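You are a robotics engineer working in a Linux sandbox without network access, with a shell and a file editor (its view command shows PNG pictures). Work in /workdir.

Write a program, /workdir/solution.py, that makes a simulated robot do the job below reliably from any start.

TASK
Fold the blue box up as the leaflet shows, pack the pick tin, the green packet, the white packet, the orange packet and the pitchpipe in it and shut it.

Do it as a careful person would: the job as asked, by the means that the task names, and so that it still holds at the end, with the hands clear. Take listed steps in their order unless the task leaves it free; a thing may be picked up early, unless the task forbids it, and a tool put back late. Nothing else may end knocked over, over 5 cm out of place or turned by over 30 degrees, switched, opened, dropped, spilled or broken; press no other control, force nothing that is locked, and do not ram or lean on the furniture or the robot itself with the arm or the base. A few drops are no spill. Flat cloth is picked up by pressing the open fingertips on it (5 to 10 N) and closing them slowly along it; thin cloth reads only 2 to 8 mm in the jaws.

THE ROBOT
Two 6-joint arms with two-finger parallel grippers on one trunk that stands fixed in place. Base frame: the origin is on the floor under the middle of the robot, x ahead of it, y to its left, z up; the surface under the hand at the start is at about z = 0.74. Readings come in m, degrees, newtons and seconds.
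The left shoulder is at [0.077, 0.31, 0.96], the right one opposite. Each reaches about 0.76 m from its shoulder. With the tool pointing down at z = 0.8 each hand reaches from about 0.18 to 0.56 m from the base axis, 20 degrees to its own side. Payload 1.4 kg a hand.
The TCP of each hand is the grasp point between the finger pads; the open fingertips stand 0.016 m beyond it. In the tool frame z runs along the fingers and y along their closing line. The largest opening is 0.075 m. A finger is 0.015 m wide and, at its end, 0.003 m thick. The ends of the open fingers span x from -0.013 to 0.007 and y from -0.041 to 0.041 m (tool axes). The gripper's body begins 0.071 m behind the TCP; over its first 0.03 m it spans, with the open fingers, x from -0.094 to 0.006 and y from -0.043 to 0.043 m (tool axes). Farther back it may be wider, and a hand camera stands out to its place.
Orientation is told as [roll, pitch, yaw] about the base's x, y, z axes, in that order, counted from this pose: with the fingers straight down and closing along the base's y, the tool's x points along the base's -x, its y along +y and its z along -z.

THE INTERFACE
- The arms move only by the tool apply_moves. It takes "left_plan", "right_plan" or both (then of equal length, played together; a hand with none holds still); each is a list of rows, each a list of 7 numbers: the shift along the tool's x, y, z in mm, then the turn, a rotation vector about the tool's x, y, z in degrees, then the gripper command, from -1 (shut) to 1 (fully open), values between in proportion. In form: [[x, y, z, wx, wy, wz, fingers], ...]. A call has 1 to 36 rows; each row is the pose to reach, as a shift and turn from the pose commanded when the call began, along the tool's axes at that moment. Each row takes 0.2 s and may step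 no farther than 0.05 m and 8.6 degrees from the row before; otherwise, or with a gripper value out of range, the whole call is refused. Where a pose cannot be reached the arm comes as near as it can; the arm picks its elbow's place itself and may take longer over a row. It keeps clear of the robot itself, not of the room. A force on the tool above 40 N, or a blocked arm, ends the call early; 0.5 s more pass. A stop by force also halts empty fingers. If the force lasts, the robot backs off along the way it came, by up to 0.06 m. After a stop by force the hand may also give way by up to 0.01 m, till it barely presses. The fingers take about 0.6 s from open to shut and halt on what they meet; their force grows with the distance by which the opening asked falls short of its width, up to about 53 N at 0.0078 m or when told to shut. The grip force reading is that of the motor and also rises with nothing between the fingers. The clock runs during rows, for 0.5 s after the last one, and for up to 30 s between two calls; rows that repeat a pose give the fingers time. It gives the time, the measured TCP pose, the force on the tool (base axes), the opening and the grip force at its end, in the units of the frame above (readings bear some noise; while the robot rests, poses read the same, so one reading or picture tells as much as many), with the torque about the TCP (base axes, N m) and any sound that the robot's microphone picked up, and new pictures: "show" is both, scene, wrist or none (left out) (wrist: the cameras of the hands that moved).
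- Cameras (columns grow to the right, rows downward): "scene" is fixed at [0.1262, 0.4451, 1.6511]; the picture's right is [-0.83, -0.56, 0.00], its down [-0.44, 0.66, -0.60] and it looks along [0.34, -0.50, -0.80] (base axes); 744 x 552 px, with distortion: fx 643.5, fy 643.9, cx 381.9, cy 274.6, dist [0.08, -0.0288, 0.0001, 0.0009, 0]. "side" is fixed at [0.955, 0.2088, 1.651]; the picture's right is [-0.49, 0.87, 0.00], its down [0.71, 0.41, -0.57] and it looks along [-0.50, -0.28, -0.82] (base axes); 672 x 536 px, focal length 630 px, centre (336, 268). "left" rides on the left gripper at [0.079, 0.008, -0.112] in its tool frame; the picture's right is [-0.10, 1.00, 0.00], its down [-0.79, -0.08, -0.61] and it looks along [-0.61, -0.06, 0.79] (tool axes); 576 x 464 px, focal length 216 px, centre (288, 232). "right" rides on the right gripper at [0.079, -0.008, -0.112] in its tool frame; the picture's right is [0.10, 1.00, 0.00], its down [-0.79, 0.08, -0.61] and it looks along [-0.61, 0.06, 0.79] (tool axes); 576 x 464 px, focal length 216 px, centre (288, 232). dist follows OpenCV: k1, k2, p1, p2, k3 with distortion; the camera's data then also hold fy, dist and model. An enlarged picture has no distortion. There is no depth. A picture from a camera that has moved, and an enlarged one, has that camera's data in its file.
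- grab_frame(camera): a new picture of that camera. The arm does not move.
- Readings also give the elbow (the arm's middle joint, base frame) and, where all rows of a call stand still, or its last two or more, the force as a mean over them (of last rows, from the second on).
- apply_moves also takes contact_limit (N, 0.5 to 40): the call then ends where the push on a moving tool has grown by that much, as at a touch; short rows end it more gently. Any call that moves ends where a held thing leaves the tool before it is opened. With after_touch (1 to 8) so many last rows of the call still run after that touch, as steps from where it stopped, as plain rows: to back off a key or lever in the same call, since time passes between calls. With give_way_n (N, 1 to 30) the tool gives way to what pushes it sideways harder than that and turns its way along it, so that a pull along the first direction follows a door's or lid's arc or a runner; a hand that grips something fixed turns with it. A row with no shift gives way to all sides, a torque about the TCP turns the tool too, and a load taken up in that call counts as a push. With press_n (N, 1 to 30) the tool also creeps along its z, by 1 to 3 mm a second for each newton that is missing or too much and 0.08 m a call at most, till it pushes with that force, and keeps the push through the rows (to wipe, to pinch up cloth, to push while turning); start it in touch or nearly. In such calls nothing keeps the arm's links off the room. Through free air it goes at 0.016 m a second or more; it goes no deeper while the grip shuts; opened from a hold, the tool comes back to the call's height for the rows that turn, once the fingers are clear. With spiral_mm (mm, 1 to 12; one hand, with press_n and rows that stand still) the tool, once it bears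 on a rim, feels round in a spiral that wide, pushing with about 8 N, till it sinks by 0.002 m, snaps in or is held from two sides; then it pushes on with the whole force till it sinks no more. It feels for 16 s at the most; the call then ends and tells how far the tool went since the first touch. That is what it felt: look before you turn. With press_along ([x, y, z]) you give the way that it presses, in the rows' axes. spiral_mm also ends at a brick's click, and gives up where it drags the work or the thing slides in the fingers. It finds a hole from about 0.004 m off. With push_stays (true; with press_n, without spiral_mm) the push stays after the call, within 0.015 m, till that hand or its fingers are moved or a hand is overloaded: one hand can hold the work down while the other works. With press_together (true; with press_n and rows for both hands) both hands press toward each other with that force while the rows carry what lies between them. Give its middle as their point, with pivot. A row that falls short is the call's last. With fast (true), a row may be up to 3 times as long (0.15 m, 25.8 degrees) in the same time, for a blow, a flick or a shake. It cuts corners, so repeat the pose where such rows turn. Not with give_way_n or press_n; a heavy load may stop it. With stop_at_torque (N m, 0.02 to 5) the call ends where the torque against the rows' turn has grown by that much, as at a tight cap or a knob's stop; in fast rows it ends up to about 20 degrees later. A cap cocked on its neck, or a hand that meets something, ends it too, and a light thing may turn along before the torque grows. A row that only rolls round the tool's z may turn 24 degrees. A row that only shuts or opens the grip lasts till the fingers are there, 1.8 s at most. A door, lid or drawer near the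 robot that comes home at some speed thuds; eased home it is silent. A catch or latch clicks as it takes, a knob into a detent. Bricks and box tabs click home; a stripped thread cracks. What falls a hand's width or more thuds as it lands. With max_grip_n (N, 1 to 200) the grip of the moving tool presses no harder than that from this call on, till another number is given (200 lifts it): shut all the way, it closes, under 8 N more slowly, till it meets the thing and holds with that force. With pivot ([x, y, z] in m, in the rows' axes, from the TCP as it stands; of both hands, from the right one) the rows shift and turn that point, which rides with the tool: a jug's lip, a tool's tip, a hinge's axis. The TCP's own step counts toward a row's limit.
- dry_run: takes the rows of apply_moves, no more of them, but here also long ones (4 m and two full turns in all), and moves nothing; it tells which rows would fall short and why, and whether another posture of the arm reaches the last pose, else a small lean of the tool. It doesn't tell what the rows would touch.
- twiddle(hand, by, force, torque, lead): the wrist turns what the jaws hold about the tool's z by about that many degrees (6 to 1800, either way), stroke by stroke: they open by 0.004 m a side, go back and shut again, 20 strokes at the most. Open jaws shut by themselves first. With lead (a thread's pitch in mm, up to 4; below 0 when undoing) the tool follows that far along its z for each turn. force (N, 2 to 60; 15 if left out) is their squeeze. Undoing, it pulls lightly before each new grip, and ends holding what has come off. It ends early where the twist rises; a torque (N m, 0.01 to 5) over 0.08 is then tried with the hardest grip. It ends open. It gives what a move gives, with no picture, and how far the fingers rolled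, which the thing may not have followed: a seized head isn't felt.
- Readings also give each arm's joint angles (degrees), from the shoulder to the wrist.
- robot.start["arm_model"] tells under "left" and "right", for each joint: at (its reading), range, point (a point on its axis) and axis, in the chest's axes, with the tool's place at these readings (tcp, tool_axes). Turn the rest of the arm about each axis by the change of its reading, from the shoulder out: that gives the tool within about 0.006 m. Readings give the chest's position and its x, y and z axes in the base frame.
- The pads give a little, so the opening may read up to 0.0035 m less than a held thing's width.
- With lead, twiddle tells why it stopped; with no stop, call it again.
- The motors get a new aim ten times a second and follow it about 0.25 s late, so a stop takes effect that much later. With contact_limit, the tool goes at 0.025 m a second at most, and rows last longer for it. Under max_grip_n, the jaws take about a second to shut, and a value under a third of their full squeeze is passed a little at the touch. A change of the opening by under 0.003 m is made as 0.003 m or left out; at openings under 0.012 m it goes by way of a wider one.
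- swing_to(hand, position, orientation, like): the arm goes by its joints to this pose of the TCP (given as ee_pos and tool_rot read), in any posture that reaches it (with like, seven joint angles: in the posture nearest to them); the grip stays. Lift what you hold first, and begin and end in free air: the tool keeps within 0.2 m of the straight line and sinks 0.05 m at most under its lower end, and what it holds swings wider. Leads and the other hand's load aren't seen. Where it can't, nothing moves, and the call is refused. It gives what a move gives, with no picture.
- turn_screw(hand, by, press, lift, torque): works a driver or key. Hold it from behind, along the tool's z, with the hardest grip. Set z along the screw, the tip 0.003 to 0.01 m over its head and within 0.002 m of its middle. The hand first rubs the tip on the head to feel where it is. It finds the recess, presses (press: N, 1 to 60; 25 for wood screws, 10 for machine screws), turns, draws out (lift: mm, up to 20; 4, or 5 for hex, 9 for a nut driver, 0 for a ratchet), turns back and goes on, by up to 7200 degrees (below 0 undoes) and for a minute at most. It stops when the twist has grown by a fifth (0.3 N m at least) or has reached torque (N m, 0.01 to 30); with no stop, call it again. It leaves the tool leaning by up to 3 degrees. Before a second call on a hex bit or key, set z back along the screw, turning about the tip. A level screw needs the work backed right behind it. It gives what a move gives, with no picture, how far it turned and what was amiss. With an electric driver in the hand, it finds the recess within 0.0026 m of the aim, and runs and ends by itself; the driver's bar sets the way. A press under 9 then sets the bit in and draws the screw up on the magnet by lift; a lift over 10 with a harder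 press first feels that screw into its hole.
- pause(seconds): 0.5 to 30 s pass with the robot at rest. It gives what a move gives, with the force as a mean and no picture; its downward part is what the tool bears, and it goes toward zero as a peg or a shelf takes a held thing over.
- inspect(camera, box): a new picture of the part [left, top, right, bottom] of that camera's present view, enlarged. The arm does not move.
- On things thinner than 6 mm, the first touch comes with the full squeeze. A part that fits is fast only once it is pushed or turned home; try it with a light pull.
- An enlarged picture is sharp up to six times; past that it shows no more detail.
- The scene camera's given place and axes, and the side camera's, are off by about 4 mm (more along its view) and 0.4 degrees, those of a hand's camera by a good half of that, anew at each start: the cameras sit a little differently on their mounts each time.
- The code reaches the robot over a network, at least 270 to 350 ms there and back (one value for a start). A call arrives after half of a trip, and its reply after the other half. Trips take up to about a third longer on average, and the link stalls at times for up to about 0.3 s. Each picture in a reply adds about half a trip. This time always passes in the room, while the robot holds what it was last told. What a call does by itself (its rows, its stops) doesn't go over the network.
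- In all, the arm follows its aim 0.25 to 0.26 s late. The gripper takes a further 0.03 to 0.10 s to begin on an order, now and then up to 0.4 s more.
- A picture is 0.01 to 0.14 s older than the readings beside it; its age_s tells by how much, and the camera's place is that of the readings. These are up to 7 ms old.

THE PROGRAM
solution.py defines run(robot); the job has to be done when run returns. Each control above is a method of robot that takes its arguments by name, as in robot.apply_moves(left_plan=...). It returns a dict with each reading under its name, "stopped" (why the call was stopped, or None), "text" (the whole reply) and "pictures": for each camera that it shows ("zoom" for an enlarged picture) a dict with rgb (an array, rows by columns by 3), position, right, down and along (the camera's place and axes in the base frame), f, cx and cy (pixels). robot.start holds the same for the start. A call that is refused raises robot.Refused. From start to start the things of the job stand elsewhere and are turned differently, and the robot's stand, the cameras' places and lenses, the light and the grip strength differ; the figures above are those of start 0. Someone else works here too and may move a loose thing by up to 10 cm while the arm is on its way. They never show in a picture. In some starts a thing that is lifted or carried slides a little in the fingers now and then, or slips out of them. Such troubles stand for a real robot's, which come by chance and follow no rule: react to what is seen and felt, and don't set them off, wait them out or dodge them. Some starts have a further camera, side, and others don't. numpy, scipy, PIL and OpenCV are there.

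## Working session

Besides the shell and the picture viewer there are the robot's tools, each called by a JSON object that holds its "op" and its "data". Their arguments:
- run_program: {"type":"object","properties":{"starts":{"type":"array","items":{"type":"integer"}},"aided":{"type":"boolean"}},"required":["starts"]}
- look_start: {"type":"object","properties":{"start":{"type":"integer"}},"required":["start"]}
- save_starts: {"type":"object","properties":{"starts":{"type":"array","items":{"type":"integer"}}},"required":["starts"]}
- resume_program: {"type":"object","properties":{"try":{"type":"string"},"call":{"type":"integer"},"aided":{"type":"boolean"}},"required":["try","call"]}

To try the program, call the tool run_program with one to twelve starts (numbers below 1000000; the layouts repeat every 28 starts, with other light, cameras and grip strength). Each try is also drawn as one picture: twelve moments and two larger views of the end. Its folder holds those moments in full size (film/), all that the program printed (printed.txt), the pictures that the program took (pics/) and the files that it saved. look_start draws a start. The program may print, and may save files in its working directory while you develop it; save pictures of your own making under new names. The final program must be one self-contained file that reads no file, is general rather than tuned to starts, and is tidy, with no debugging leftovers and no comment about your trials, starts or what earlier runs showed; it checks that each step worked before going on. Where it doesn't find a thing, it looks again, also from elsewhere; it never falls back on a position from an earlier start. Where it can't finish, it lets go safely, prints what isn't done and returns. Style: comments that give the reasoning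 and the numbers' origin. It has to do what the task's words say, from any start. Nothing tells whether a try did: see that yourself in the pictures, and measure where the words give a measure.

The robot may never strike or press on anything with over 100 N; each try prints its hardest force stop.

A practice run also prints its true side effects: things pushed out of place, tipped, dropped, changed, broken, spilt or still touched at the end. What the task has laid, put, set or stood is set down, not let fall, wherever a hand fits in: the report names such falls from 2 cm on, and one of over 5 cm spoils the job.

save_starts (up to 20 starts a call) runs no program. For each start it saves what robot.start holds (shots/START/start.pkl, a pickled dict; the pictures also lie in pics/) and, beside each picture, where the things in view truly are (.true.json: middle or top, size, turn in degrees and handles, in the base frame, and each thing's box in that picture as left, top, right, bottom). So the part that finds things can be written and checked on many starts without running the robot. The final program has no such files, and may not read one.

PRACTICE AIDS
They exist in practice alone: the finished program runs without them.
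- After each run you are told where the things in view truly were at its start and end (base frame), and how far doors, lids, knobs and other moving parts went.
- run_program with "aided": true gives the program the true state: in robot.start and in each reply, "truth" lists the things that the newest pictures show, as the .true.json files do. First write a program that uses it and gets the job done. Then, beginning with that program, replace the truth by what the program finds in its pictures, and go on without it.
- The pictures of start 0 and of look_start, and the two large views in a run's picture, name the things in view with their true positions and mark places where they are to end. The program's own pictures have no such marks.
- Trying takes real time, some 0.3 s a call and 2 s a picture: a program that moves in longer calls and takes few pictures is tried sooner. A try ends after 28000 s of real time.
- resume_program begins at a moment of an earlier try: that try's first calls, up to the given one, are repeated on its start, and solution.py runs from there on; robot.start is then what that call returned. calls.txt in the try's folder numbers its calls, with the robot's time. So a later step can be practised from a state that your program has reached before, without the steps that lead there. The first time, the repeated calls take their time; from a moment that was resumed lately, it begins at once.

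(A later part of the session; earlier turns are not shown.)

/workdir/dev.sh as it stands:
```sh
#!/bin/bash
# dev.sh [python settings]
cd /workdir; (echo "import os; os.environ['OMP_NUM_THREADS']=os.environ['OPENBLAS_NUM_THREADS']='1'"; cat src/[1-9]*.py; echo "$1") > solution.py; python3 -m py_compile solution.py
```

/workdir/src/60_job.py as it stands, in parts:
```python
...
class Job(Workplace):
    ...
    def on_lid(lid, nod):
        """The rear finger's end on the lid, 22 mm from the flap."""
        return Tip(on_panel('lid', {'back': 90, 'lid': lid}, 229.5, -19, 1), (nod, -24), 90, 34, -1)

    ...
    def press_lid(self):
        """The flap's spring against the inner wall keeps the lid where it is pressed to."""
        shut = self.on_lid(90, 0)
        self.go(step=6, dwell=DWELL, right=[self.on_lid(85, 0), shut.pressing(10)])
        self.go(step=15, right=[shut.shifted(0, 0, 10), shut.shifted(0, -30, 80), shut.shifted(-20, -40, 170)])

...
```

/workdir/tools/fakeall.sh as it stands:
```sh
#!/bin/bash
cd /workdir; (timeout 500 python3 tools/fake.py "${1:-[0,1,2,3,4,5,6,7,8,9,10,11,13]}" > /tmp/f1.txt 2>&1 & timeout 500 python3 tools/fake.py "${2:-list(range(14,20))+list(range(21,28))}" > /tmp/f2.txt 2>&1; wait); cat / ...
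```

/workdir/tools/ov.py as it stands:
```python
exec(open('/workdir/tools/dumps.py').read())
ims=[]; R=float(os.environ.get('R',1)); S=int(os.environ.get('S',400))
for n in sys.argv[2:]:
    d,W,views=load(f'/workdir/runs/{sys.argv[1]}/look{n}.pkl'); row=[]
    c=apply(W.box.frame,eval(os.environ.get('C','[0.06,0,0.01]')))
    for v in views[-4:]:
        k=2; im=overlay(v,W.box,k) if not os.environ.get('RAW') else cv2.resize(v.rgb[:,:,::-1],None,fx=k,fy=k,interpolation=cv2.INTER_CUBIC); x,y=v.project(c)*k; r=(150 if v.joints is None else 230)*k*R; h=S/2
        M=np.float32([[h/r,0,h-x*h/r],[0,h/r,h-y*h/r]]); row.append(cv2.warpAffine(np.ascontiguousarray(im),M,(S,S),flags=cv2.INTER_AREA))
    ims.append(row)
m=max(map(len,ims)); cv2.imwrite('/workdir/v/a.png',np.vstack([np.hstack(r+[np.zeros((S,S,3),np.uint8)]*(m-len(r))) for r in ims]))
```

```bash
cd /workdir; ls runs/102_start86/*.pkl; f=$(ls runs/102_start86/look4*.pkl | tail -1); n=$(basename $f .pkl); RAW=1 R=0.6 C='[0,0,0.02]' S=480 python3 tools/ov.py 102_start86 402 ${n#look}
```

```text
runs/102_start86/look402.pkl
runs/102_start86/look409.pkl
runs/102_start86/look417.pkl
runs/102_start86/look426.pkl
runs/102_start86/state_426_852.90.pkl
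runs/102_start86/state_429_868.50.pkl
```

View /workdir/v/a.png

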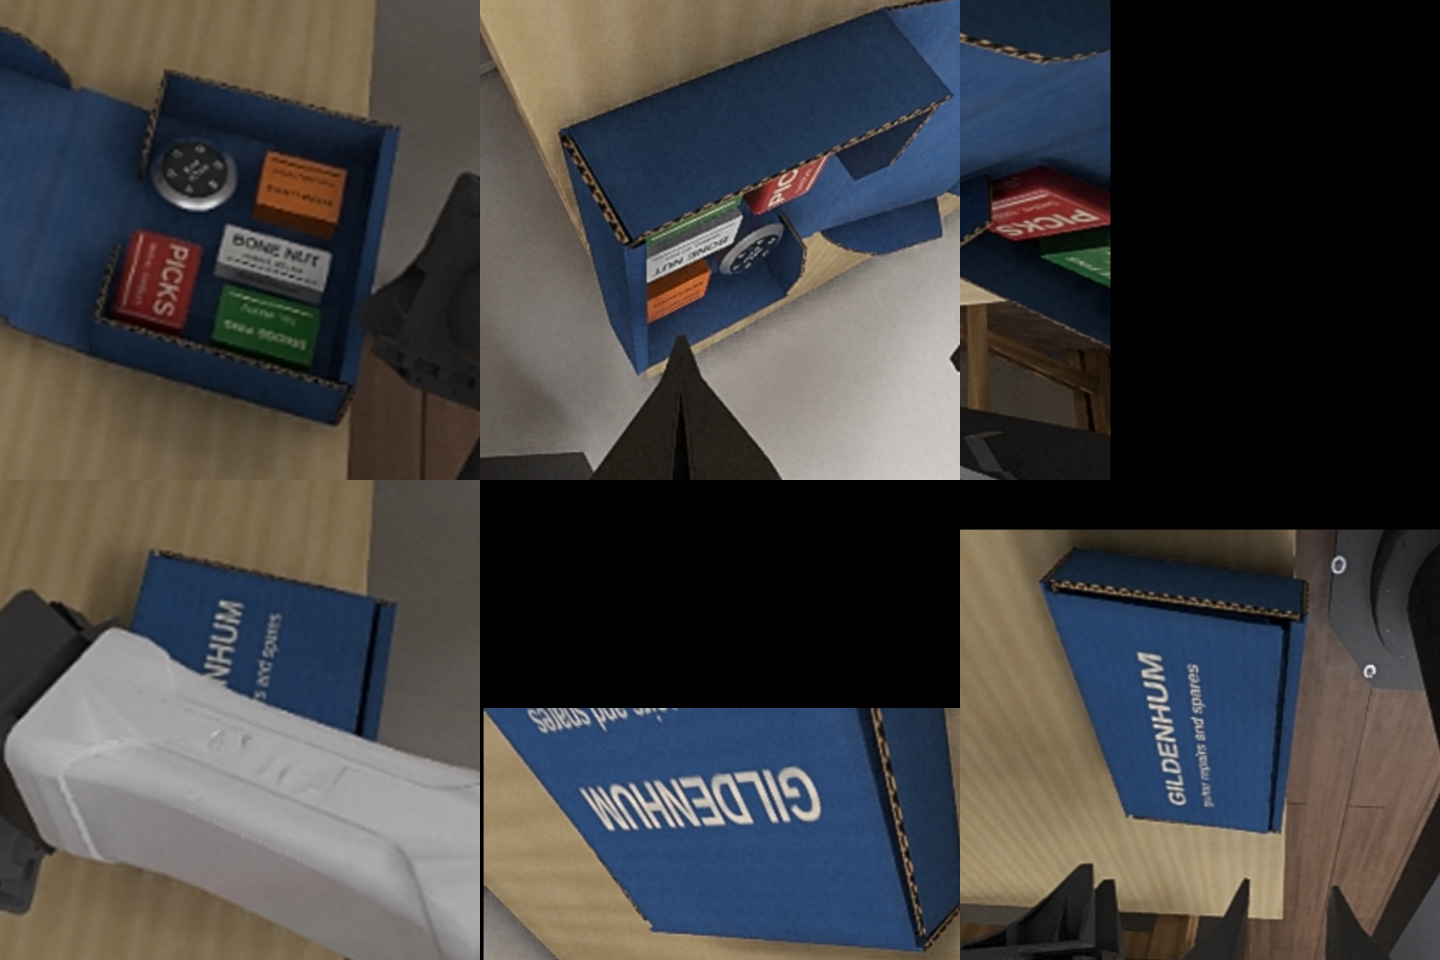

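```bash
cd /workdir; python3 - <<'E'
import sys; sys.path.insert(0,'tools'); from sub import sub
sub('60_job.py',[
('''        """The flap's spring against the inner wall keeps the lid where it is pressed to."""
        shut = self.on_lid(90, 0)
''','''        """The flap's spring against the inner wall keeps the lid where it is pressed to. The front finger
        is 2 mm higher than the rear one, and comes to rest on the front wall."""
        shut = self.on_lid(90, 4)
''')])
E
./dev.sh "STOP=None"; WHY=1 tools/fakeall.sh '[0,9,13]' '[27,30,70]'
```

```text
0 0 0  | 
9 -0.05 -0.05  | 
13 0 -0.1  | sweep/brush:-0m4l
27 -0.05 -0.1  | 
30 0.05 -0.05  | carry/brush:-3m5ar
70 -0.05 -0.05  | 
```

{"op": "run_program", "data": {"starts": [103,113,115,116,118,120,122,127,129,134,135,138], "aided": true}}

```text
start 103: the program ran to its end; ended at 799 s after 384 calls; force stops 0; side effects: none; picture: runs/103_start103/film.png
truly, at the start (base frame, m): blue box middle [0.404, -0.093, 0.741], turned -68.0 degrees; pick tin middle [0.606, 0.155, 0.748], turned -66.0 degrees; blue box inside top [0.406, -0.092, 0.743], turned -68.0 degrees; green packet middle [0.423, 0.157, 0.749], turned 107.0 degrees; white packet middle [0.526, 0.176, 0.748], turned -154.0 degrees; orange packet middle [0.447, -0.359, 0.75], turned -178.0 degrees; pitchpipe middle [0.549, -0.357, 0.748], turned -147.0 degrees; hand brush middle [0.405, 0.385, 0.889], turned -88.0 degrees; blue box wall top middle [0.291, -0.139, 0.741], turned to -0.0 degrees (shut 90.0, open 0.0); blue box front wall middle [0.316, -0.129, 0.741], turned to -0.0 degrees (shut 90.0, open 0.0); blue box inner wall middle [0.267, -0.15, 0.741], turned to -0.0 degrees (shut 90.0, open 0.0);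 blue box right front ear middle [0.356, -0.232, 0.741], turned to -0.0 degrees (shut 90.0, open 0.0); blue box left front ear middle [0.272, -0.028, 0.741], turned to -0.0 degrees (shut 90.0, open 0.0); sponge middle [0.402, 0.675, 0.866]; blue box right side middle [0.446, -0.195, 0.741], turned to 0.0 degrees (shut 90.0, open 0.0); blue box left side middle [0.362, 0.009, 0.741], turned to 0.0 degrees (shut 90.0, open 0.0)
truly, at the end (base frame, m): blue box middle [0.339, -0.094, 0.741], turned -91.0 degrees; blue box inside top [0.341, -0.094, 0.743], turned -91.0 degrees; green packet middle [0.322, -0.045, 0.752], turned -1.0 degrees; orange packet middle [0.315, -0.141, 0.753], turned -180.0 degrees; pitchpipe middle [0.379, -0.136, 0.751], turned -147.0 degrees; blue box right lid wing middle [0.342, -0.176, 0.77], turned to 90.5 degrees (shut 90.0, open 0.0); blue box right front ear middle [0.27, -0.151, 0.765], turned to 89.6 degrees (shut 90.0, open 0.0); blue box right side middle [0.338, -0.181, 0.765], turned to 89.5 degrees (shut 90.0, open 0.0); blue box wall top middle [0.271, -0.093, 0.788], turned to 92.8 degrees (shut 90.0, open 0.0); blue box lid middle [0.346, -0.094, 0.788], turned to 93.1 degrees (shut 90.0, open 0.0); blue box lid flap middle [0.279, -0.093, 0.768], turned to 86.5 degrees (shut 90.0, open 0.0); blue box front wall middle [0.267, -0.093, 0.765], turned to 89.4 degrees (shut 90.0, open 0.0); blue box inner wall middle [0.275, -0.093, 0.765], turned to 86.3 degrees (shut 90.0, open 0.0); blue box right back ear middle [0.407, -0.155, 0.765], turned to 89.9 degrees (shut 90.0, open 0.0); blue box left front ear middle [0.272, -0.036, 0.765], turned to 89.6 degrees (shut 90.0, open 0.0); blue box back wall middle [0.412, -0.095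, 0.765], turned to 87.4 degrees (shut 90.0, open 0.0)
truly, parts that move: blue box wall top turns from 90 (shut) to 0 (open) degrees: -0 at the start, -0 to 93.2 on the way, 92.8 at the end; blue box front wall turns from 90 (shut) to 0 (open) degrees: -0 at the start, -0 to 90.5 on the way, 89.4 at the end; blue box inner wall turns from 90 (shut) to 0 (open) degrees: -0 at the start, -0 to 105 on the way, 86.3 at the end; blue box right front ear turns from 90 (shut) to 0 (open) degrees: -0 at the start, -28.6 to 156 on the way, 89.6 at the end; blue box left front ear turns from 90 (shut) to 0 (open) degrees: -0 at the start, -32.4 to 160.3 on the way, 89.6 at the end; blue box right side turns from 90 (shut) to 0 (open) degrees: 0 at the start, 0 to 147 on the way, 89.5 at the end; blue box left side turns from 90 (shut) to 0 (open) degrees: 0 at the start, -0.1 to 147.9 on the way, 89.5 at the end; blue box right back ear turns from 90 (shut) to 0 (open) degrees: 0 at the start, -28.5 to 161.9 on the way, 89.9 at the end
done

start 113: the program ran to its end; ended at 805 s after 388 calls; force stops 0; side effects: none; picture: runs/103_start113/film.png
truly, at the start (base frame, m): blue box middle [0.332, -0.197, 0.741], turned -80.0 degrees; pick tin middle [0.269, 0.066, 0.748], turned 121.0 degrees; blue box inside top [0.334, -0.197, 0.743], turned -80.0 degrees; green packet middle [0.493, 0.144, 0.749], turned -139.0 degrees; white packet middle [0.403, 0.044, 0.748], turned -158.0 degrees; orange packet middle [0.582, -0.375, 0.75], turned -44.0 degrees; pitchpipe middle [0.342, -0.407, 0.748], turned 11.0 degrees; hand brush middle [0.355, 0.335, 0.889], turned -88.0 degrees; blue box right front ear middle [0.255, -0.322, 0.741], turned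 to -0.0 degrees (shut 90.0, open 0.0); blue box right side middle [0.351, -0.306, 0.741], turned to 0.0 degrees (shut 90.0, open 0.0); blue box front wall middle [0.238, -0.214, 0.741], turned to -0.0 degrees (shut 90.0, open 0.0); blue box wall top middle [0.212, -0.218, 0.741], turned to -0.0 degrees (shut 90.0, open 0.0); blue box inner wall middle [0.186, -0.223, 0.741], turned to -0.0 degrees (shut 90.0, open 0.0); sponge middle [0.352, 0.625, 0.866]; blue box right back ear middle [0.444, -0.289, 0.741], turned to 0.0 degrees (shut 90.0, open 0.0); blue box back wall middle [0.426, -0.181, 0.741], turned to -0.0 degrees (shut 90.0, open 0.0)
truly, at the end (base frame, m): blue box middle [0.346, -0.115, 0.741], turned -91.0 degrees; pick tin middle [0.388, -0.079, 0.751], turned 91.0 degrees; blue box inside top [0.347, -0.115, 0.743], turned -91.0 degrees; green packet middle [0.329, -0.065, 0.752], turned 179.0 degrees; white packet middle [0.325, -0.114, 0.751], turned 178.0 degrees; orange packet middle [0.317, -0.162, 0.753], turned 1.0 degrees; pitchpipe middle [0.382, -0.157, 0.751], turned 10.0 degrees; blue box right lid wing middle [0.348, -0.197, 0.769], turned to 89.6 degrees (shut 90.0, open 0.0); blue box right side middle [0.344, -0.202, 0.765], turned to 89.5 degrees (shut 90.0, open 0.0); sponge middle [0.352, 0.625, 0.866]; blue box wall top middle [0.277, -0.114, 0.788], turned to 92.5 degrees (shut 90.0, open 0.0); blue box lid middle [0.353, -0.115, 0.787], turned to 93.6 degrees (shut 90.0, open 0.0); blue box lid flap middle [0.285, -0.114, 0.767], turned to 86.0 degrees (shut 90.0, open 0.0); blue box front wall middle [0.274, -0.114, 0.765], turned to 89.4 degrees (shut 90.0, open 0.0); blue box inner wall middle [0.281, -0.114, 0.765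], turned to 86.7 degrees (shut 90.0, open 0.0); blue box back wall middle [0.418, -0.116, 0.765], turned to 87.4 degrees (shut 90.0, open 0.0)
truly, parts that move: blue box right front ear turns from 90 (shut) to 0 (open) degrees: -0 at the start, -29.4 to 153.6 on the way, 89.6 at the end; blue box right side turns from 90 (shut) to 0 (open) degrees: 0 at the start, 0 to 147.2 on the way, 89.5 at the end; blue box front wall turns from 90 (shut) to 0 (open) degrees: -0 at the start, -0 to 90.5 on the way, 89.4 at the end; blue box wall top turns from 90 (shut) to 0 (open) degrees: -0 at the start, -0 to 95.6 on the way, 92.5 at the end; blue box inner wall turns from 90 (shut) to 0 (open) degrees: -0 at the start, -0 to 109.9 on the way, 86.7 at the end; blue box right back ear turns from 90 (shut) to 0 (open) degrees: 0 at the start, -29.3 to 159.7 on the way, 90 at the end; blue box back wall turns from 90 (shut) to 0 (open) degrees: -0 at the start, -0.1 to 90.5 on the way, 87.4 at the end; blue box left front ear turns from 90 (shut) to 0 (open) degrees: -0 at the start, -34.2 to 161.1 on the way, 89.6 at the end
done

start 115: the program ran to its end; ended at 888 s after 482 calls; force stops 0; side effects: none; picture: runs/103_start115/film.png
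truly, at the start (base frame, m): blue box middle [0.419, -0.076, 0.741], turned -116.0 degrees; pick tin middle [0.4, 0.208, 0.748], turned 67.0 degrees; blue box inside top [0.421, -0.077, 0.743], turned -116.0 degrees; green packet middle [0.492, 0.149, 0.749], turned 34.0 degrees; white packet middle [0.61, 0.073, 0.748], turned 21.0 degrees; orange packet middle [0.384, -0.336, 0.75], turned 118.0 degrees; pitchpipe middle [0.737, -0.28, 0.748], turned 22.0 degrees; hand brush middle [0.455, 0.385, 0.889], turned -88.0 degrees; blue box right side middle [0.37, -0.175, 0.741], turned to 0.0 degrees (shut 90.0, open 0.0); blue box right front ear middle [0.283, -0.131, 0.741], turned to -0.0 degrees (shut 90.0, open 0.0); blue box right back ear middle [0.455, -0.217, 0.741], turned to 0.0 degrees (shut 90.0, open 0.0); blue box front wall middle [0.334, -0.034, 0.741], turned to -0.0 degrees (shut 90.0, open 0.0); blue box wall top middle [0.31, -0.022, 0.741], turned to -0.0 degrees (shut 90.0, open 0.0); blue box back wall middle [0.505, -0.119, 0.741], turned to -0.0 degrees (shut 90.0, open 0.0); blue box inner wall middle [0.286, -0.01, 0.741], turned to -0.0 degrees (shut 90.0, open 0.0); blue box right lid wing middle [0.544, -0.249, 0.741], turned to 0.0 degrees (shut 90.0, open 0.0)
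truly, at the end (base frame, m): blue box inside top [0.36, -0.092, 0.743], turned -93.0 degrees; blue box right lid wing middle [0.359, -0.173, 0.772], turned to 93.2 degrees (shut 90.0, open 0.0); blue box right side middle [0.354, -0.178, 0.765], turned to 89.4 degrees (shut 90.0, open 0.0); blue box wall top middle [0.29, -0.088, 0.788], turned to 91.7 degrees (shut 90.0, open 0.0); blue box lid flap middle [0.298, -0.089, 0.772], turned to 87.7 degrees (shut 90.0, open 0.0); blue box lid middle [0.365, -0.092, 0.79], turned to 91.8 degrees (shut 90.0, open 0.0); blue box front wall middle [0.287, -0.088, 0.765], turned to 89.4 degrees (shut 90.0, open 0.0); blue box inner wall middle [0.294, -0.089, 0.765], turned to 87.5 degrees (shut 90.0, open 0.0); blue box back wall middle [0.431, -0.095, 0.765], turned to 87.3 degrees (shut 90.0, open 0.0); blue box left lid wing middle [0.366, -0.011, 0.772], turned to 95.7 degrees (shut 90.0, open 0.0); blue box left side middle [0.362, -0.005, 0.765], turned to 89.4 degrees (shut 90.0, open 0.0); sponge middle [0.452, 0.675, 0.866]; hand brush middle [0.455, 0.385, 0.889], turned -88.0 degrees
truly, parts that move: blue box right side turns from 90 (shut) to 0 (open) degrees: 0 at the start, 0 to 147 on the way, 89.4 at the end; blue box right front ear turns from 90 (shut) to 0 (open) degrees: -0 at the start, -28.4 to 159.4 on the way, 89.6 at the end; blue box right back ear turns from 90 (shut) to 0 (open) degrees: 0 at the start, -28.4 to 162 on the way, 89.8 at the end; blue box front wall turns from 90 (shut) to 0 (open) degrees: -0 at the start, -0 to 90.5 on the way, 89.4 at the end; blue box wall top turns from 90 (shut) to 0 (open) degrees: -0 at the start, -0 to 94.9 on the way, 91.7 at the end; blue box back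 wall turns from 90 (shut) to 0 (open) degrees: -0 at the start, -0.1 to 90.5 on the way, 87.3 at the end; blue box inner wall turns from 90 (shut) to 0 (open) degrees: -0 at the start, -0 to 103.5 on the way, 87.5 at the end; blue box right lid wing turns from 90 (shut) to 0 (open) degrees: 0 at the start, 0 to 162 on the way, 93.2 at the end
done

start 116: the program ran to its end; ended at 776 s after 377 calls; force stops 0; side effects: none; picture: runs/103_start116/film.png
truly, at the start (base frame, m): blue box middle [0.386, -0.065, 0.741], turned -100.0 degrees; pick tin middle [0.33, 0.201, 0.748], turned -133.0 degrees; blue box inside top [0.388, -0.065, 0.743], turned -100.0 degrees; green packet middle [0.545, 0.166, 0.749], turned 96.0 degrees; white packet middle [0.426, 0.125, 0.748], turned -156.0 degrees; orange packet middle [0.357, -0.264, 0.75], turned 94.0 degrees; pitchpipe middle [0.432, -0.356, 0.748], turned 138.0 degrees; blue box left front ear middle [0.309, 0.06, 0.741], turned to -0.0 degrees (shut 90.0, open 0.0); blue box right side middle [0.368, -0.173, 0.741], turned to 0.0 degrees (shut 90.0, open 0.0); blue box right front ear middle [0.272, -0.157, 0.741], turned to -0.0 degrees (shut 90.0, open 0.0); blue box left side middle [0.405, 0.044, 0.741], turned to 0.0 degrees (shut 90.0, open 0.0); blue box right back ear middle [0.461, -0.189, 0.741], turned to 0.0 degrees (shut 90.0, open 0.0); blue box front wall middle [0.292, -0.049, 0.741], turned to -0.0 degrees (shut 90.0, open 0.0); blue box wall top middle [0.266, -0.044, 0.741], turned to -0.0 degrees (shut 90.0, open 0.0); blue box inner wall middle [0.24, -0.04, 0.741], turned to -0.0 degrees (shut 90.0, open 0.0); hand brush middle [0.405, 0.385, 0.889], turned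 -88.0 degrees
truly, at the end (base frame, m): blue box middle [0.338, -0.084, 0.741], turned -94.0 degrees; pick tin middle [0.382, -0.049, 0.751], turned 85.0 degrees; blue box inside top [0.34, -0.084, 0.743], turned -94.0 degrees; green packet middle [0.319, -0.032, 0.752], turned -4.0 degrees; white packet middle [0.318, -0.079, 0.751], turned 175.0 degrees; orange packet middle [0.309, -0.132, 0.753], turned 175.0 degrees; pitchpipe middle [0.372, -0.128, 0.751], turned 135.0 degrees; blue box right lid wing middle [0.336, -0.166, 0.772], turned to 87.9 degrees (shut 90.0, open 0.0); blue box right side middle [0.332, -0.17, 0.765], turned to 89.3 degrees (shut 90.0, open 0.0); blue box right front ear middle [0.266, -0.136, 0.765], turned to 89.6 degrees (shut 90.0, open 0.0); blue box wall top middle [0.27, -0.079, 0.788], turned to 91.0 degrees (shut 90.0, open 0.0); blue box lid middle [0.346, -0.084, 0.79], turned to 91.5 degrees (shut 90.0, open 0.0); blue box lid flap middle [0.278, -0.079, 0.772], turned to 87.9 degrees (shut 90.0, open 0.0); blue box right back ear middle [0.402, -0.149, 0.765], turned to 89.7 degrees (shut 90.0, open 0.0); blue box inner wall middle [0.274, -0.079, 0.765], turned to 88.1 degrees (shut 90.0, open 0.0); blue box front wall middle [0.267, -0.079, 0.765], turned to 89.4 degrees (shut 90.0, open 0.0)
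truly, parts that move: blue box left front ear turns from 90 (shut) to 0 (open) degrees: -0 at the start, -28.7 to 161.4 on the way, 89.6 at the end; blue box right side turns from 90 (shut) to 0 (open) degrees: 0 at the start, 0 to 146.8 on the way, 89.3 at the end; blue box right front ear turns from 90 (shut) to 0 (open) degrees: -0 at the start, -27.9 to 158.9 on the way, 89.6 at the end; blue box left side turns from 90 (shut) to 0 (open) degrees: 0 at the start, 0 to 147 on the way, 89.3 at the end; blue box right back ear turns from 90 (shut) to 0 (open) degrees: 0 at the start, -27.9 to 159.6 on the way, 89.7 at the end; blue box front wall turns from 90 (shut) to 0 (open) degrees: -0 at the start, -0 to 90.5 on the way, 89.4 at the end; blue box wall top turns from 90 (shut) to 0 (open) degrees: -0 at the start, -0 to 95.3 on the way, 91 at the end; blue box inner wall turns from 90 (shut) to 0 (open) degrees: -0 at the start, -0 to 111 on the way, 88.1 at the end
done

start 118: the program ran to its end; ended at 830 s after 418 calls; force stops 0; side effects: none; picture: runs/103_start118/film.png
truly, at the start (base frame, m): blue box middle [0.497, -0.097, 0.741], turned -119.0 degrees; pick tin middle [0.523, 0.198, 0.748], turned -167.0 degrees; blue box inside top [0.498, -0.098, 0.743], turned -119.0 degrees; green packet middle [0.321, 0.06, 0.749], turned -135.0 degrees; white packet middle [0.643, 0.063, 0.748], turned -63.0 degrees; orange packet middle [0.361, -0.266, 0.75], turned 174.0 degrees; pitchpipe middle [0.332, -0.346, 0.748], turned -138.0 degrees; hand brush middle [0.405, 0.385, 0.889], turned -88.0 degrees; sponge middle [0.402, 0.675, 0.866]; blue box right front ear middle [0.358, -0.145, 0.741], turned to -0.0 degrees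 (shut 90.0, open 0.0); blue box right side middle [0.443, -0.193, 0.741], turned to 0.0 degrees (shut 90.0, open 0.0); sanding block middle [0.485, 0.675, 0.865], turned -84.0 degrees; maple blank middle [0.574, 0.57, 0.862], turned -90.0 degrees; blue box front wall middle [0.414, -0.05, 0.741], turned to -0.0 degrees (shut 90.0, open 0.0); blue box wall top middle [0.39, -0.037, 0.741], turned to -0.0 degrees (shut 90.0, open 0.0); blue box inner wall middle [0.367, -0.024, 0.741], turned to 0.0 degrees (shut 90.0, open 0.0)
truly, at the end (base frame, m): blue box middle [0.349, -0.087, 0.741], turned -92.0 degrees; pick tin middle [0.387, -0.052, 0.751], turned 93.0 degrees; blue box inside top [0.35, -0.087, 0.743], turned -92.0 degrees; green packet middle [0.328, -0.036, 0.752], turned 178.0 degrees; white packet middle [0.328, -0.081, 0.751], turned -3.0 degrees; orange packet middle [0.323, -0.133, 0.753], turned 176.0 degrees; pitchpipe middle [0.381, -0.131, 0.751], turned -140.0 degrees; blue box right lid wing middle [0.349, -0.169, 0.773], turned to 90.6 degrees (shut 90.0, open 0.0); blue box right side middle [0.345, -0.174, 0.765], turned to 89.3 degrees (shut 90.0, open 0.0); blue box right front ear middle [0.278, -0.142, 0.765], turned to 89.6 degrees (shut 90.0, open 0.0); blue box wall top middle [0.28, -0.084, 0.789], turned to 90.4 degrees (shut 90.0, open 0.0); blue box lid middle [0.356, -0.087, 0.791], turned to 90.9 degrees (shut 90.0, open 0.0); blue box lid flap middle [0.289, -0.085, 0.774], turned to 88.4 degrees (shut 90.0, open 0.0); blue box front wall middle [0.277, -0.084, 0.765], turned to 89.4 degrees (shut 90.0, open 0.0); blue box inner wall middle [0.284, -0.085, 0.765], turned to 88.8 degrees (shut 90.0, open 0.0); blue box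 right back ear middle [0.415, -0.15, 0.765], turned to 89.7 degrees (shut 90.0, open 0.0)
truly, parts that move: blue box right front ear turns from 90 (shut) to 0 (open) degrees: -0 at the start, -27.9 to 159.2 on the way, 89.6 at the end; blue box right side turns from 90 (shut) to 0 (open) degrees: 0 at the start, -0.1 to 146.8 on the way, 89.3 at the end; blue box front wall turns from 90 (shut) to 0 (open) degrees: -0 at the start, -0 to 90.6 on the way, 89.4 at the end; blue box wall top turns from 90 (shut) to 0 (open) degrees: -0 at the start, -0 to 96.1 on the way, 90.4 at the end; blue box inner wall turns from 90 (shut) to 0 (open) degrees: 0 at the start, 0 to 110.5 on the way, 88.8 at the end; blue box right back ear turns from 90 (shut) to 0 (open) degrees: 0 at the start, -27.9 to 159.4 on the way, 89.7 at the end; blue box left front ear turns from 90 (shut) to 0 (open) degrees: -0 at the start, -38.7 to 160.5 on the way, 89.6 at the end; blue box left side turns from 90 (shut) to 0 (open) degrees: 0 at the start, -0.1 to 149.5 on the way, 89.3 at the end
done

start 120: the program ran to its end; ended at 1603 s after 888 calls; force stops 0; side effects: none; picture: runs/103_start120/film.png
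truly, at the start (base frame, m): blue box middle [0.445, -0.22, 0.741], turned -75.0 degrees; pick tin middle [0.447, -0.022, 0.748], turned -144.0 degrees; blue box inside top [0.446, -0.22, 0.743], turned -75.0 degrees; green packet middle [0.557, 0.037, 0.749], turned 130.0 degrees; white packet middle [0.331, 0.101, 0.748], turned -179.0 degrees; orange packet middle [0.3, -0.411, 0.75], turned -69.0 degrees; pitchpipe middle [0.588, -0.419, 0.748], turned 169.0 degrees; hand brush middle [0.405, 0.285, 0.889], turned -88.0 degrees; sponge middle [0.402, 0.575, 0.866]; blue box right front ear middle [0.379, -0.352, 0.741], turned to -0.0 degrees (shut 90.0, open 0.0); sanding block middle [0.485, 0.575, 0.865], turned -84.0 degrees; blue box inner wall middle [0.301, -0.259, 0.741], turned to 0.0 degrees (shut 90.0, open 0.0); blue box wall top middle [0.327, -0.252, 0.741], turned to -0.0 degrees (shut 90.0, open 0.0); blue box front wall middle [0.353, -0.245, 0.741], turned to -0.0 degrees (shut 90.0, open 0.0); maple blank middle [0.574, 0.47, 0.862], turned -90.0 degrees; blue box right side middle [0.474, -0.327, 0.741], turned to 0.0 degrees (shut 90.0, open 0.0)
truly, at the end (base frame, m): blue box middle [0.339, -0.139, 0.741], turned -96.0 degrees; pick tin middle [0.449, 0.134, 0.748], turned -145.0 degrees; blue box inside top [0.341, -0.139, 0.743], turned -96.0 degrees; green packet middle [0.323, -0.088, 0.752], turned -6.0 degrees; white packet middle [0.32, -0.136, 0.751], turned 174.0 degrees; orange packet middle [0.307, -0.184, 0.753], turned -3.0 degrees; pitchpipe middle [0.368, -0.183, 0.751], turned 165.0 degrees; blue box wall top middle [0.271, -0.132, 0.788], turned to 91.3 degrees (shut 90.0, open 0.0); blue box right back ear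 middle [0.401, -0.206, 0.765], turned to 89.3 degrees (shut 90.0, open 0.0); blue box left back ear middle [0.412, -0.086, 0.765], turned to 91.5 degrees (shut 90.0, open 0.0); blue box right side middle [0.33, -0.225, 0.765], turned to 89.3 degrees (shut 90.0, open 0.0); blue box inner wall middle [0.275, -0.132, 0.765], turned to 87.8 degrees (shut 90.0, open 0.0); blue box left side middle [0.348, -0.053, 0.765], turned to 89.3 degrees (shut 90.0, open 0.0); blue box back wall middle [0.433, -0.149, 0.746], turned to 11.2 degrees (shut 90.0, open 0.0); blue box front wall middle [0.268, -0.132, 0.765], turned to 89.4 degrees (shut 90.0, open 0.0); blue box right lid wing middle [0.513, -0.239, 0.781], turned to 91.3 degrees (shut 90.0, open 0.0)
truly, parts that move: blue box right front ear turns from 90 (shut) to 0 (open) degrees: -0 at the start, -28.4 to 154.7 on the way, 89.6 at the end; blue box inner wall turns from 90 (shut) to 0 (open) degrees: 0 at the start, 0 to 111 on the way, 87.8 at the end; blue box wall top turns from 90 (shut) to 0 (open) degrees: -0 at the start, -0 to 93.9 on the way, 91.3 at the end; blue box front wall turns from 90 (shut) to 0 (open) degrees: -0 at the start, -0 to 90.6 on the way, 89.4 at the end; blue box right side turns from 90 (shut) to 0 (open) degrees: 0 at the start, 0 to 147 on the way, 89.3 at the end; blue box right back ear turns from 90 (shut) to 0 (open) degrees: 0 at the start, -28.4 to 159.1 on the way, 89.3 at the end; blue box left front ear turns from 90 (shut) to 0 (open) degrees: -0 at the start, -42.1 to 160.4 on the way, 89.6 at the end; blue box left side turns from 90 (shut) to 0 (open) degrees: 0 at the start, -0.1 to 150.3 on the way, 89.3 at the end
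NOT DONE pack: could not pack all five things

start 122: the program ran to its end; ended at 794 s after 443 calls; force stops 0; side effects: none; picture: runs/103_start122/film.png
truly, at the start (base frame, m): blue box middle [0.426, -0.097, 0.741], turned -89.0 degrees; pick tin middle [0.482, 0.156, 0.748], turned 23.0 degrees; blue box inside top [0.428, -0.096, 0.743], turned -89.0 degrees; green packet middle [0.315, 0.168, 0.749], turned -18.0 degrees; white packet middle [0.358, 0.085, 0.748], turned 4.0 degrees; orange packet middle [0.334, -0.267, 0.75], turned -6.0 degrees; pitchpipe middle [0.527, -0.336, 0.748], turned 12.0 degrees; blue box right front ear middle [0.331, -0.208, 0.741], turned to -0.0 degrees (shut 90.0, open 0.0); blue box left front ear middle [0.326, 0.012, 0.741], turned to -0.0 degrees (shut 90.0, open 0.0); blue box right side middle [0.428, -0.207, 0.741], turned to 0.0 degrees (shut 90.0, open 0.0); blue box front wall middle [0.331, -0.098, 0.741], turned to -0.0 degrees (shut 90.0, open 0.0); blue box wall top middle [0.304, -0.099, 0.741], turned to -0.0 degrees (shut 90.0, open 0.0); blue box inner wall middle [0.277, -0.099, 0.741], turned to 0.0 degrees (shut 90.0, open 0.0); blue box left side middle [0.424, 0.014, 0.741], turned to 0.0 degrees (shut 90.0, open 0.0); hand brush middle [0.405, 0.385, 0.889], turned -88.0 degrees; blue box right back ear middle [0.523, -0.205, 0.741], turned to 0.0 degrees (shut 90.0, open 0.0)
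truly, at the end (base frame, m): blue box inside top [0.346, -0.082, 0.743], turned -92.0 degrees; blue box right lid wing middle [0.347, -0.164, 0.769], turned to 89.1 degrees (shut 90.0, open 0.0); blue box right side middle [0.342, -0.168, 0.765], turned to 89.6 degrees (shut 90.0, open 0.0); blue box wall top middle [0.276, -0.08, 0.788], turned to 92.9 degrees (shut 90.0, open 0.0); blue box lid middle [0.352, -0.082, 0.787], turned to 94.1 degrees (shut 90.0, open 0.0); blue box front wall middle [0.273, -0.079, 0.765], turned to 89.4 degrees (shut 90.0, open 0.0); blue box lid flap middle [0.285, -0.08, 0.766], turned to 85.6 degrees (shut 90.0, open 0.0); blue box inner wall middle [0.28, -0.08, 0.765], turned to 86.2 degrees (shut 90.0, open 0.0); blue box back wall middle [0.417, -0.084, 0.765], turned to 87.5 degrees (shut 90.0, open 0.0); sponge middle [0.402, 0.675, 0.866]; blue box left lid wing middle [0.352, -0.002, 0.769], turned to 98.2 degrees (shut 90.0, open 0.0); blue box left side middle [0.347, 0.005, 0.765], turned to 89.6 degrees (shut 90.0, open 0.0); hand brush middle [0.405, 0.385, 0.889], turned -88.0 degrees; sanding block middle [0.485, 0.675, 0.865], turned -84.0 degrees
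truly, parts that move: blue box right front ear turns from 90 (shut) to 0 (open) degrees: -0 at the start, -41.2 to 157.4 on the way, 89.6 at the end; blue box left front ear turns from 90 (shut) to 0 (open) degrees: -0 at the start, -42.9 to 159.3 on the way, 89.6 at the end; blue box right side turns from 90 (shut) to 0 (open) degrees: 0 at the start, 0 to 150.1 on the way, 89.6 at the end; blue box front wall turns from 90 (shut) to 0 (open) degrees: -0 at the start, -0 to 90.5 on the way, 89.4 at the end; blue box wall top turns from 90 (shut) to 0 (open) degrees: -0 at the start, -0 to 96.2 on the way, 92.9 at the end; blue box inner wall turns from 90 (shut) to 0 (open) degrees: 0 at the start, 0 to 110 on the way, 86.2 at the end; blue box left side turns from 90 (shut) to 0 (open) degrees: 0 at the start, -0.1 to 150.6 on the way, 89.6 at the end; blue box right back ear turns from 90 (shut) to 0 (open) degrees: 0 at the start, -41.2 to 162.2 on the way, 89.9 at the end
done

start 127: the program ran to its end; ended at 840 s after 426 calls; force stops 0; side effects: none; picture: runs/103_start127/film.png
truly, at the start (base frame, m): blue box middle [0.402, -0.088, 0.741], turned -98.0 degrees; pick tin middle [0.36, 0.115, 0.748], turned 93.0 degrees; blue box inside top [0.404, -0.088, 0.743], turned -98.0 degrees; green packet middle [0.685, 0.144, 0.749], turned -45.0 degrees; white packet middle [0.577, 0.072, 0.748], turned 19.0 degrees; orange packet middle [0.712, -0.263, 0.75], turned 178.0 degrees; pitchpipe middle [0.501, -0.411, 0.748], turned -85.0 degrees; hand brush middle [0.405, 0.335, 0.889], turned -88.0 degrees; sponge middle [0.402, 0.625, 0.866]; blue box right front ear middle [0.291, -0.184, 0.741], turned to -0.0 degrees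 (shut 90.0, open 0.0); blue box right side middle [0.388, -0.197, 0.741], turned to 0.0 degrees (shut 90.0, open 0.0); blue box front wall middle [0.308, -0.075, 0.741], turned to -0.0 degrees (shut 90.0, open 0.0); blue box wall top middle [0.281, -0.071, 0.741], turned to -0.0 degrees (shut 90.0, open 0.0); blue box inner wall middle [0.255, -0.068, 0.741], turned to -0.0 degrees (shut 90.0, open 0.0); sanding block middle [0.485, 0.625, 0.865], turned -84.0 degrees; maple blank middle [0.574, 0.52, 0.862], turned -90.0 degrees
truly, at the end (base frame, m): blue box middle [0.362, -0.116, 0.741], turned -92.0 degrees; pick tin middle [0.405, -0.079, 0.751], turned 88.0 degrees; blue box inside top [0.364, -0.116, 0.743], turned -92.0 degrees; green packet middle [0.345, -0.064, 0.752], turned -5.0 degrees; white packet middle [0.34, -0.116, 0.751], turned -3.0 degrees; orange packet middle [0.339, -0.165, 0.753], turned 178.0 degrees; pitchpipe middle [0.395, -0.16, 0.751], turned -89.0 degrees; blue box right lid wing middle [0.363, -0.198, 0.773], turned to 90.4 degrees (shut 90.0, open 0.0); blue box right side middle [0.359, -0.203, 0.765], turned to 89.3 degrees (shut 90.0, open 0.0); blue box right front ear middle [0.292, -0.171, 0.765], turned to 89.6 degrees (shut 90.0, open 0.0); blue box wall top middle [0.294, -0.114, 0.788], turned to 91.3 degrees (shut 90.0, open 0.0); blue box lid middle [0.369, -0.117, 0.791], turned to 90.6 degrees (shut 90.0, open 0.0); blue box lid flap middle [0.302, -0.114, 0.774], turned to 88.6 degrees (shut 90.0, open 0.0); blue box front wall middle [0.29, -0.114, 0.765], turned to 89.4 degrees (shut 90.0, open 0.0); blue box inner wall middle [0.297, -0.114, 0.765], turned to 87.8 degrees (shut 90.0, open 0.0); blue box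 back wall middle [0.435, -0.119, 0.765], turned to 87.2 degrees (shut 90.0, open 0.0)
truly, parts that move: blue box right front ear turns from 90 (shut) to 0 (open) degrees: -0 at the start, -21.3 to 160.4 on the way, 89.6 at the end; blue box right side turns from 90 (shut) to 0 (open) degrees: 0 at the start, -0.1 to 143.9 on the way, 89.3 at the end; blue box front wall turns from 90 (shut) to 0 (open) degrees: -0 at the start, -0 to 90.5 on the way, 89.4 at the end; blue box wall top turns from 90 (shut) to 0 (open) degrees: -0 at the start, -0 to 94.3 on the way, 91.3 at the end; blue box inner wall turns from 90 (shut) to 0 (open) degrees: -0 at the start, -0 to 111.3 on the way, 87.8 at the end; blue box right back ear turns from 90 (shut) to 0 (open) degrees: 0 at the start, -21.3 to 161.3 on the way, 90.4 at the end; blue box back wall turns from 90 (shut) to 0 (open) degrees: -0 at the start, -0 to 90.5 on the way, 87.2 at the end; blue box left front ear turns from 90 (shut) to 0 (open) degrees: -0 at the start, -28.8 to 160.2 on the way, 89.6 at the end
done

start 129: the program ran to its end; ended at 816 s after 456 calls; force stops 0; side effects: none; picture: runs/103_start129/film.png
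truly, at the start (base frame, m): blue box middle [0.435, -0.084, 0.741], turned -82.0 degrees; pick tin middle [0.457, 0.165, 0.748], turned -126.0 degrees; blue box inside top [0.436, -0.083, 0.743], turned -82.0 degrees; green packet middle [0.301, 0.125, 0.749], turned -119.0 degrees; white packet middle [0.607, 0.122, 0.748], turned 132.0 degrees; orange packet middle [0.522, -0.279, 0.75], turned 145.0 degrees; pitchpipe middle [0.382, -0.339, 0.748], turned 66.0 degrees; hand brush middle [0.355, 0.385, 0.889], turned -88.0 degrees; sponge middle [0.352, 0.675, 0.866]; maple blank middle [0.524, 0.57, 0.862], turned -90.0 degrees; blue box right front ear middle [0.354, -0.207, 0.741], turned to -0.0 degrees (shut 90.0, open 0.0); sanding block middle [0.435, 0.675, 0.865], turned -84.0 degrees; blue box front wall middle [0.34, -0.098, 0.741], turned to -0.0 degrees (shut 90.0, open 0.0); blue box wall top middle [0.314, -0.101, 0.741], turned to -0.0 degrees (shut 90.0, open 0.0); blue box right side middle [0.451, -0.193, 0.741], turned to 0.0 degrees (shut 90.0, open 0.0); blue box inner wall middle [0.288, -0.105, 0.741], turned to 0.0 degrees (shut 90.0, open 0.0)
truly, at the end (base frame, m): blue box middle [0.363, -0.09, 0.741], turned -92.0 degrees; blue box inside top [0.364, -0.09, 0.743], turned -92.0 degrees; blue box right lid wing middle [0.364, -0.172, 0.772], turned to 91.7 degrees (shut 90.0, open 0.0); blue box right side middle [0.36, -0.177, 0.765], turned to 89.3 degrees (shut 90.0, open 0.0); blue box wall top middle [0.294, -0.088, 0.789], turned to 90.3 degrees (shut 90.0, open 0.0); blue box lid middle [0.37, -0.09, 0.79], turned to 91.4 degrees (shut 90.0, open 0.0); blue box lid flap middle [0.302, -0.088, 0.773], turned to 88.0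 degrees (shut 90.0, open 0.0); blue box front wall middle [0.291, -0.088, 0.765], turned to 89.4 degrees (shut 90.0, open 0.0); blue box inner wall middle [0.298, -0.088, 0.765], turned to 88.9 degrees (shut 90.0, open 0.0); sponge middle [0.352, 0.675, 0.866]; hand brush middle [0.355, 0.385, 0.889], turned -88.0 degrees; blue box back wall middle [0.435, -0.093, 0.765], turned to 87.2 degrees (shut 90.0, open 0.0); blue box left lid wing middle [0.369, -0.01, 0.772], turned to 95.4 degrees (shut 90.0, open 0.0); blue box left side middle [0.365, -0.003, 0.765], turned to 89.3 degrees (shut 90.0, open 0.0); sanding block middle [0.435, 0.675, 0.865], turned -84.0 degrees; maple blank middle [0.524, 0.57, 0.862], turned -90.0 degrees
truly, parts that move: blue box right front ear turns from 90 (shut) to 0 (open) degrees: -0 at the start, -32 to 157.5 on the way, 89.6 at the end; blue box front wall turns from 90 (shut) to 0 (open) degrees: -0 at the start, -0 to 90.6 on the way, 89.4 at the end; blue box wall top turns from 90 (shut) to 0 (open) degrees: -0 at the start, -0 to 96.9 on the way, 90.3 at the end; blue box right side turns from 90 (shut) to 0 (open) degrees: 0 at the start, 0 to 147.8 on the way, 89.3 at the end; blue box inner wall turns from 90 (shut) to 0 (open) degrees: 0 at the start, 0 to 110.4 on the way, 88.9 at the end; blue box left front ear turns from 90 (shut) to 0 (open) degrees: -0 at the start, -28.8 to 159.1 on the way, 89.6 at the end; blue box left side turns from 90 (shut) to 0 (open) degrees: 0 at the start, 0 to 147 on the way, 89.3 at the end; blue box left back ear turns from 90 (shut) to 0 (open) degrees: 0 at the start, -28.7 to 162.5 on the way, 91 at the end
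done

start 134: the program ran to its end; ended at 780 s after 381 calls; force stops 0; side effects: none; picture: runs/103_start134/film.png
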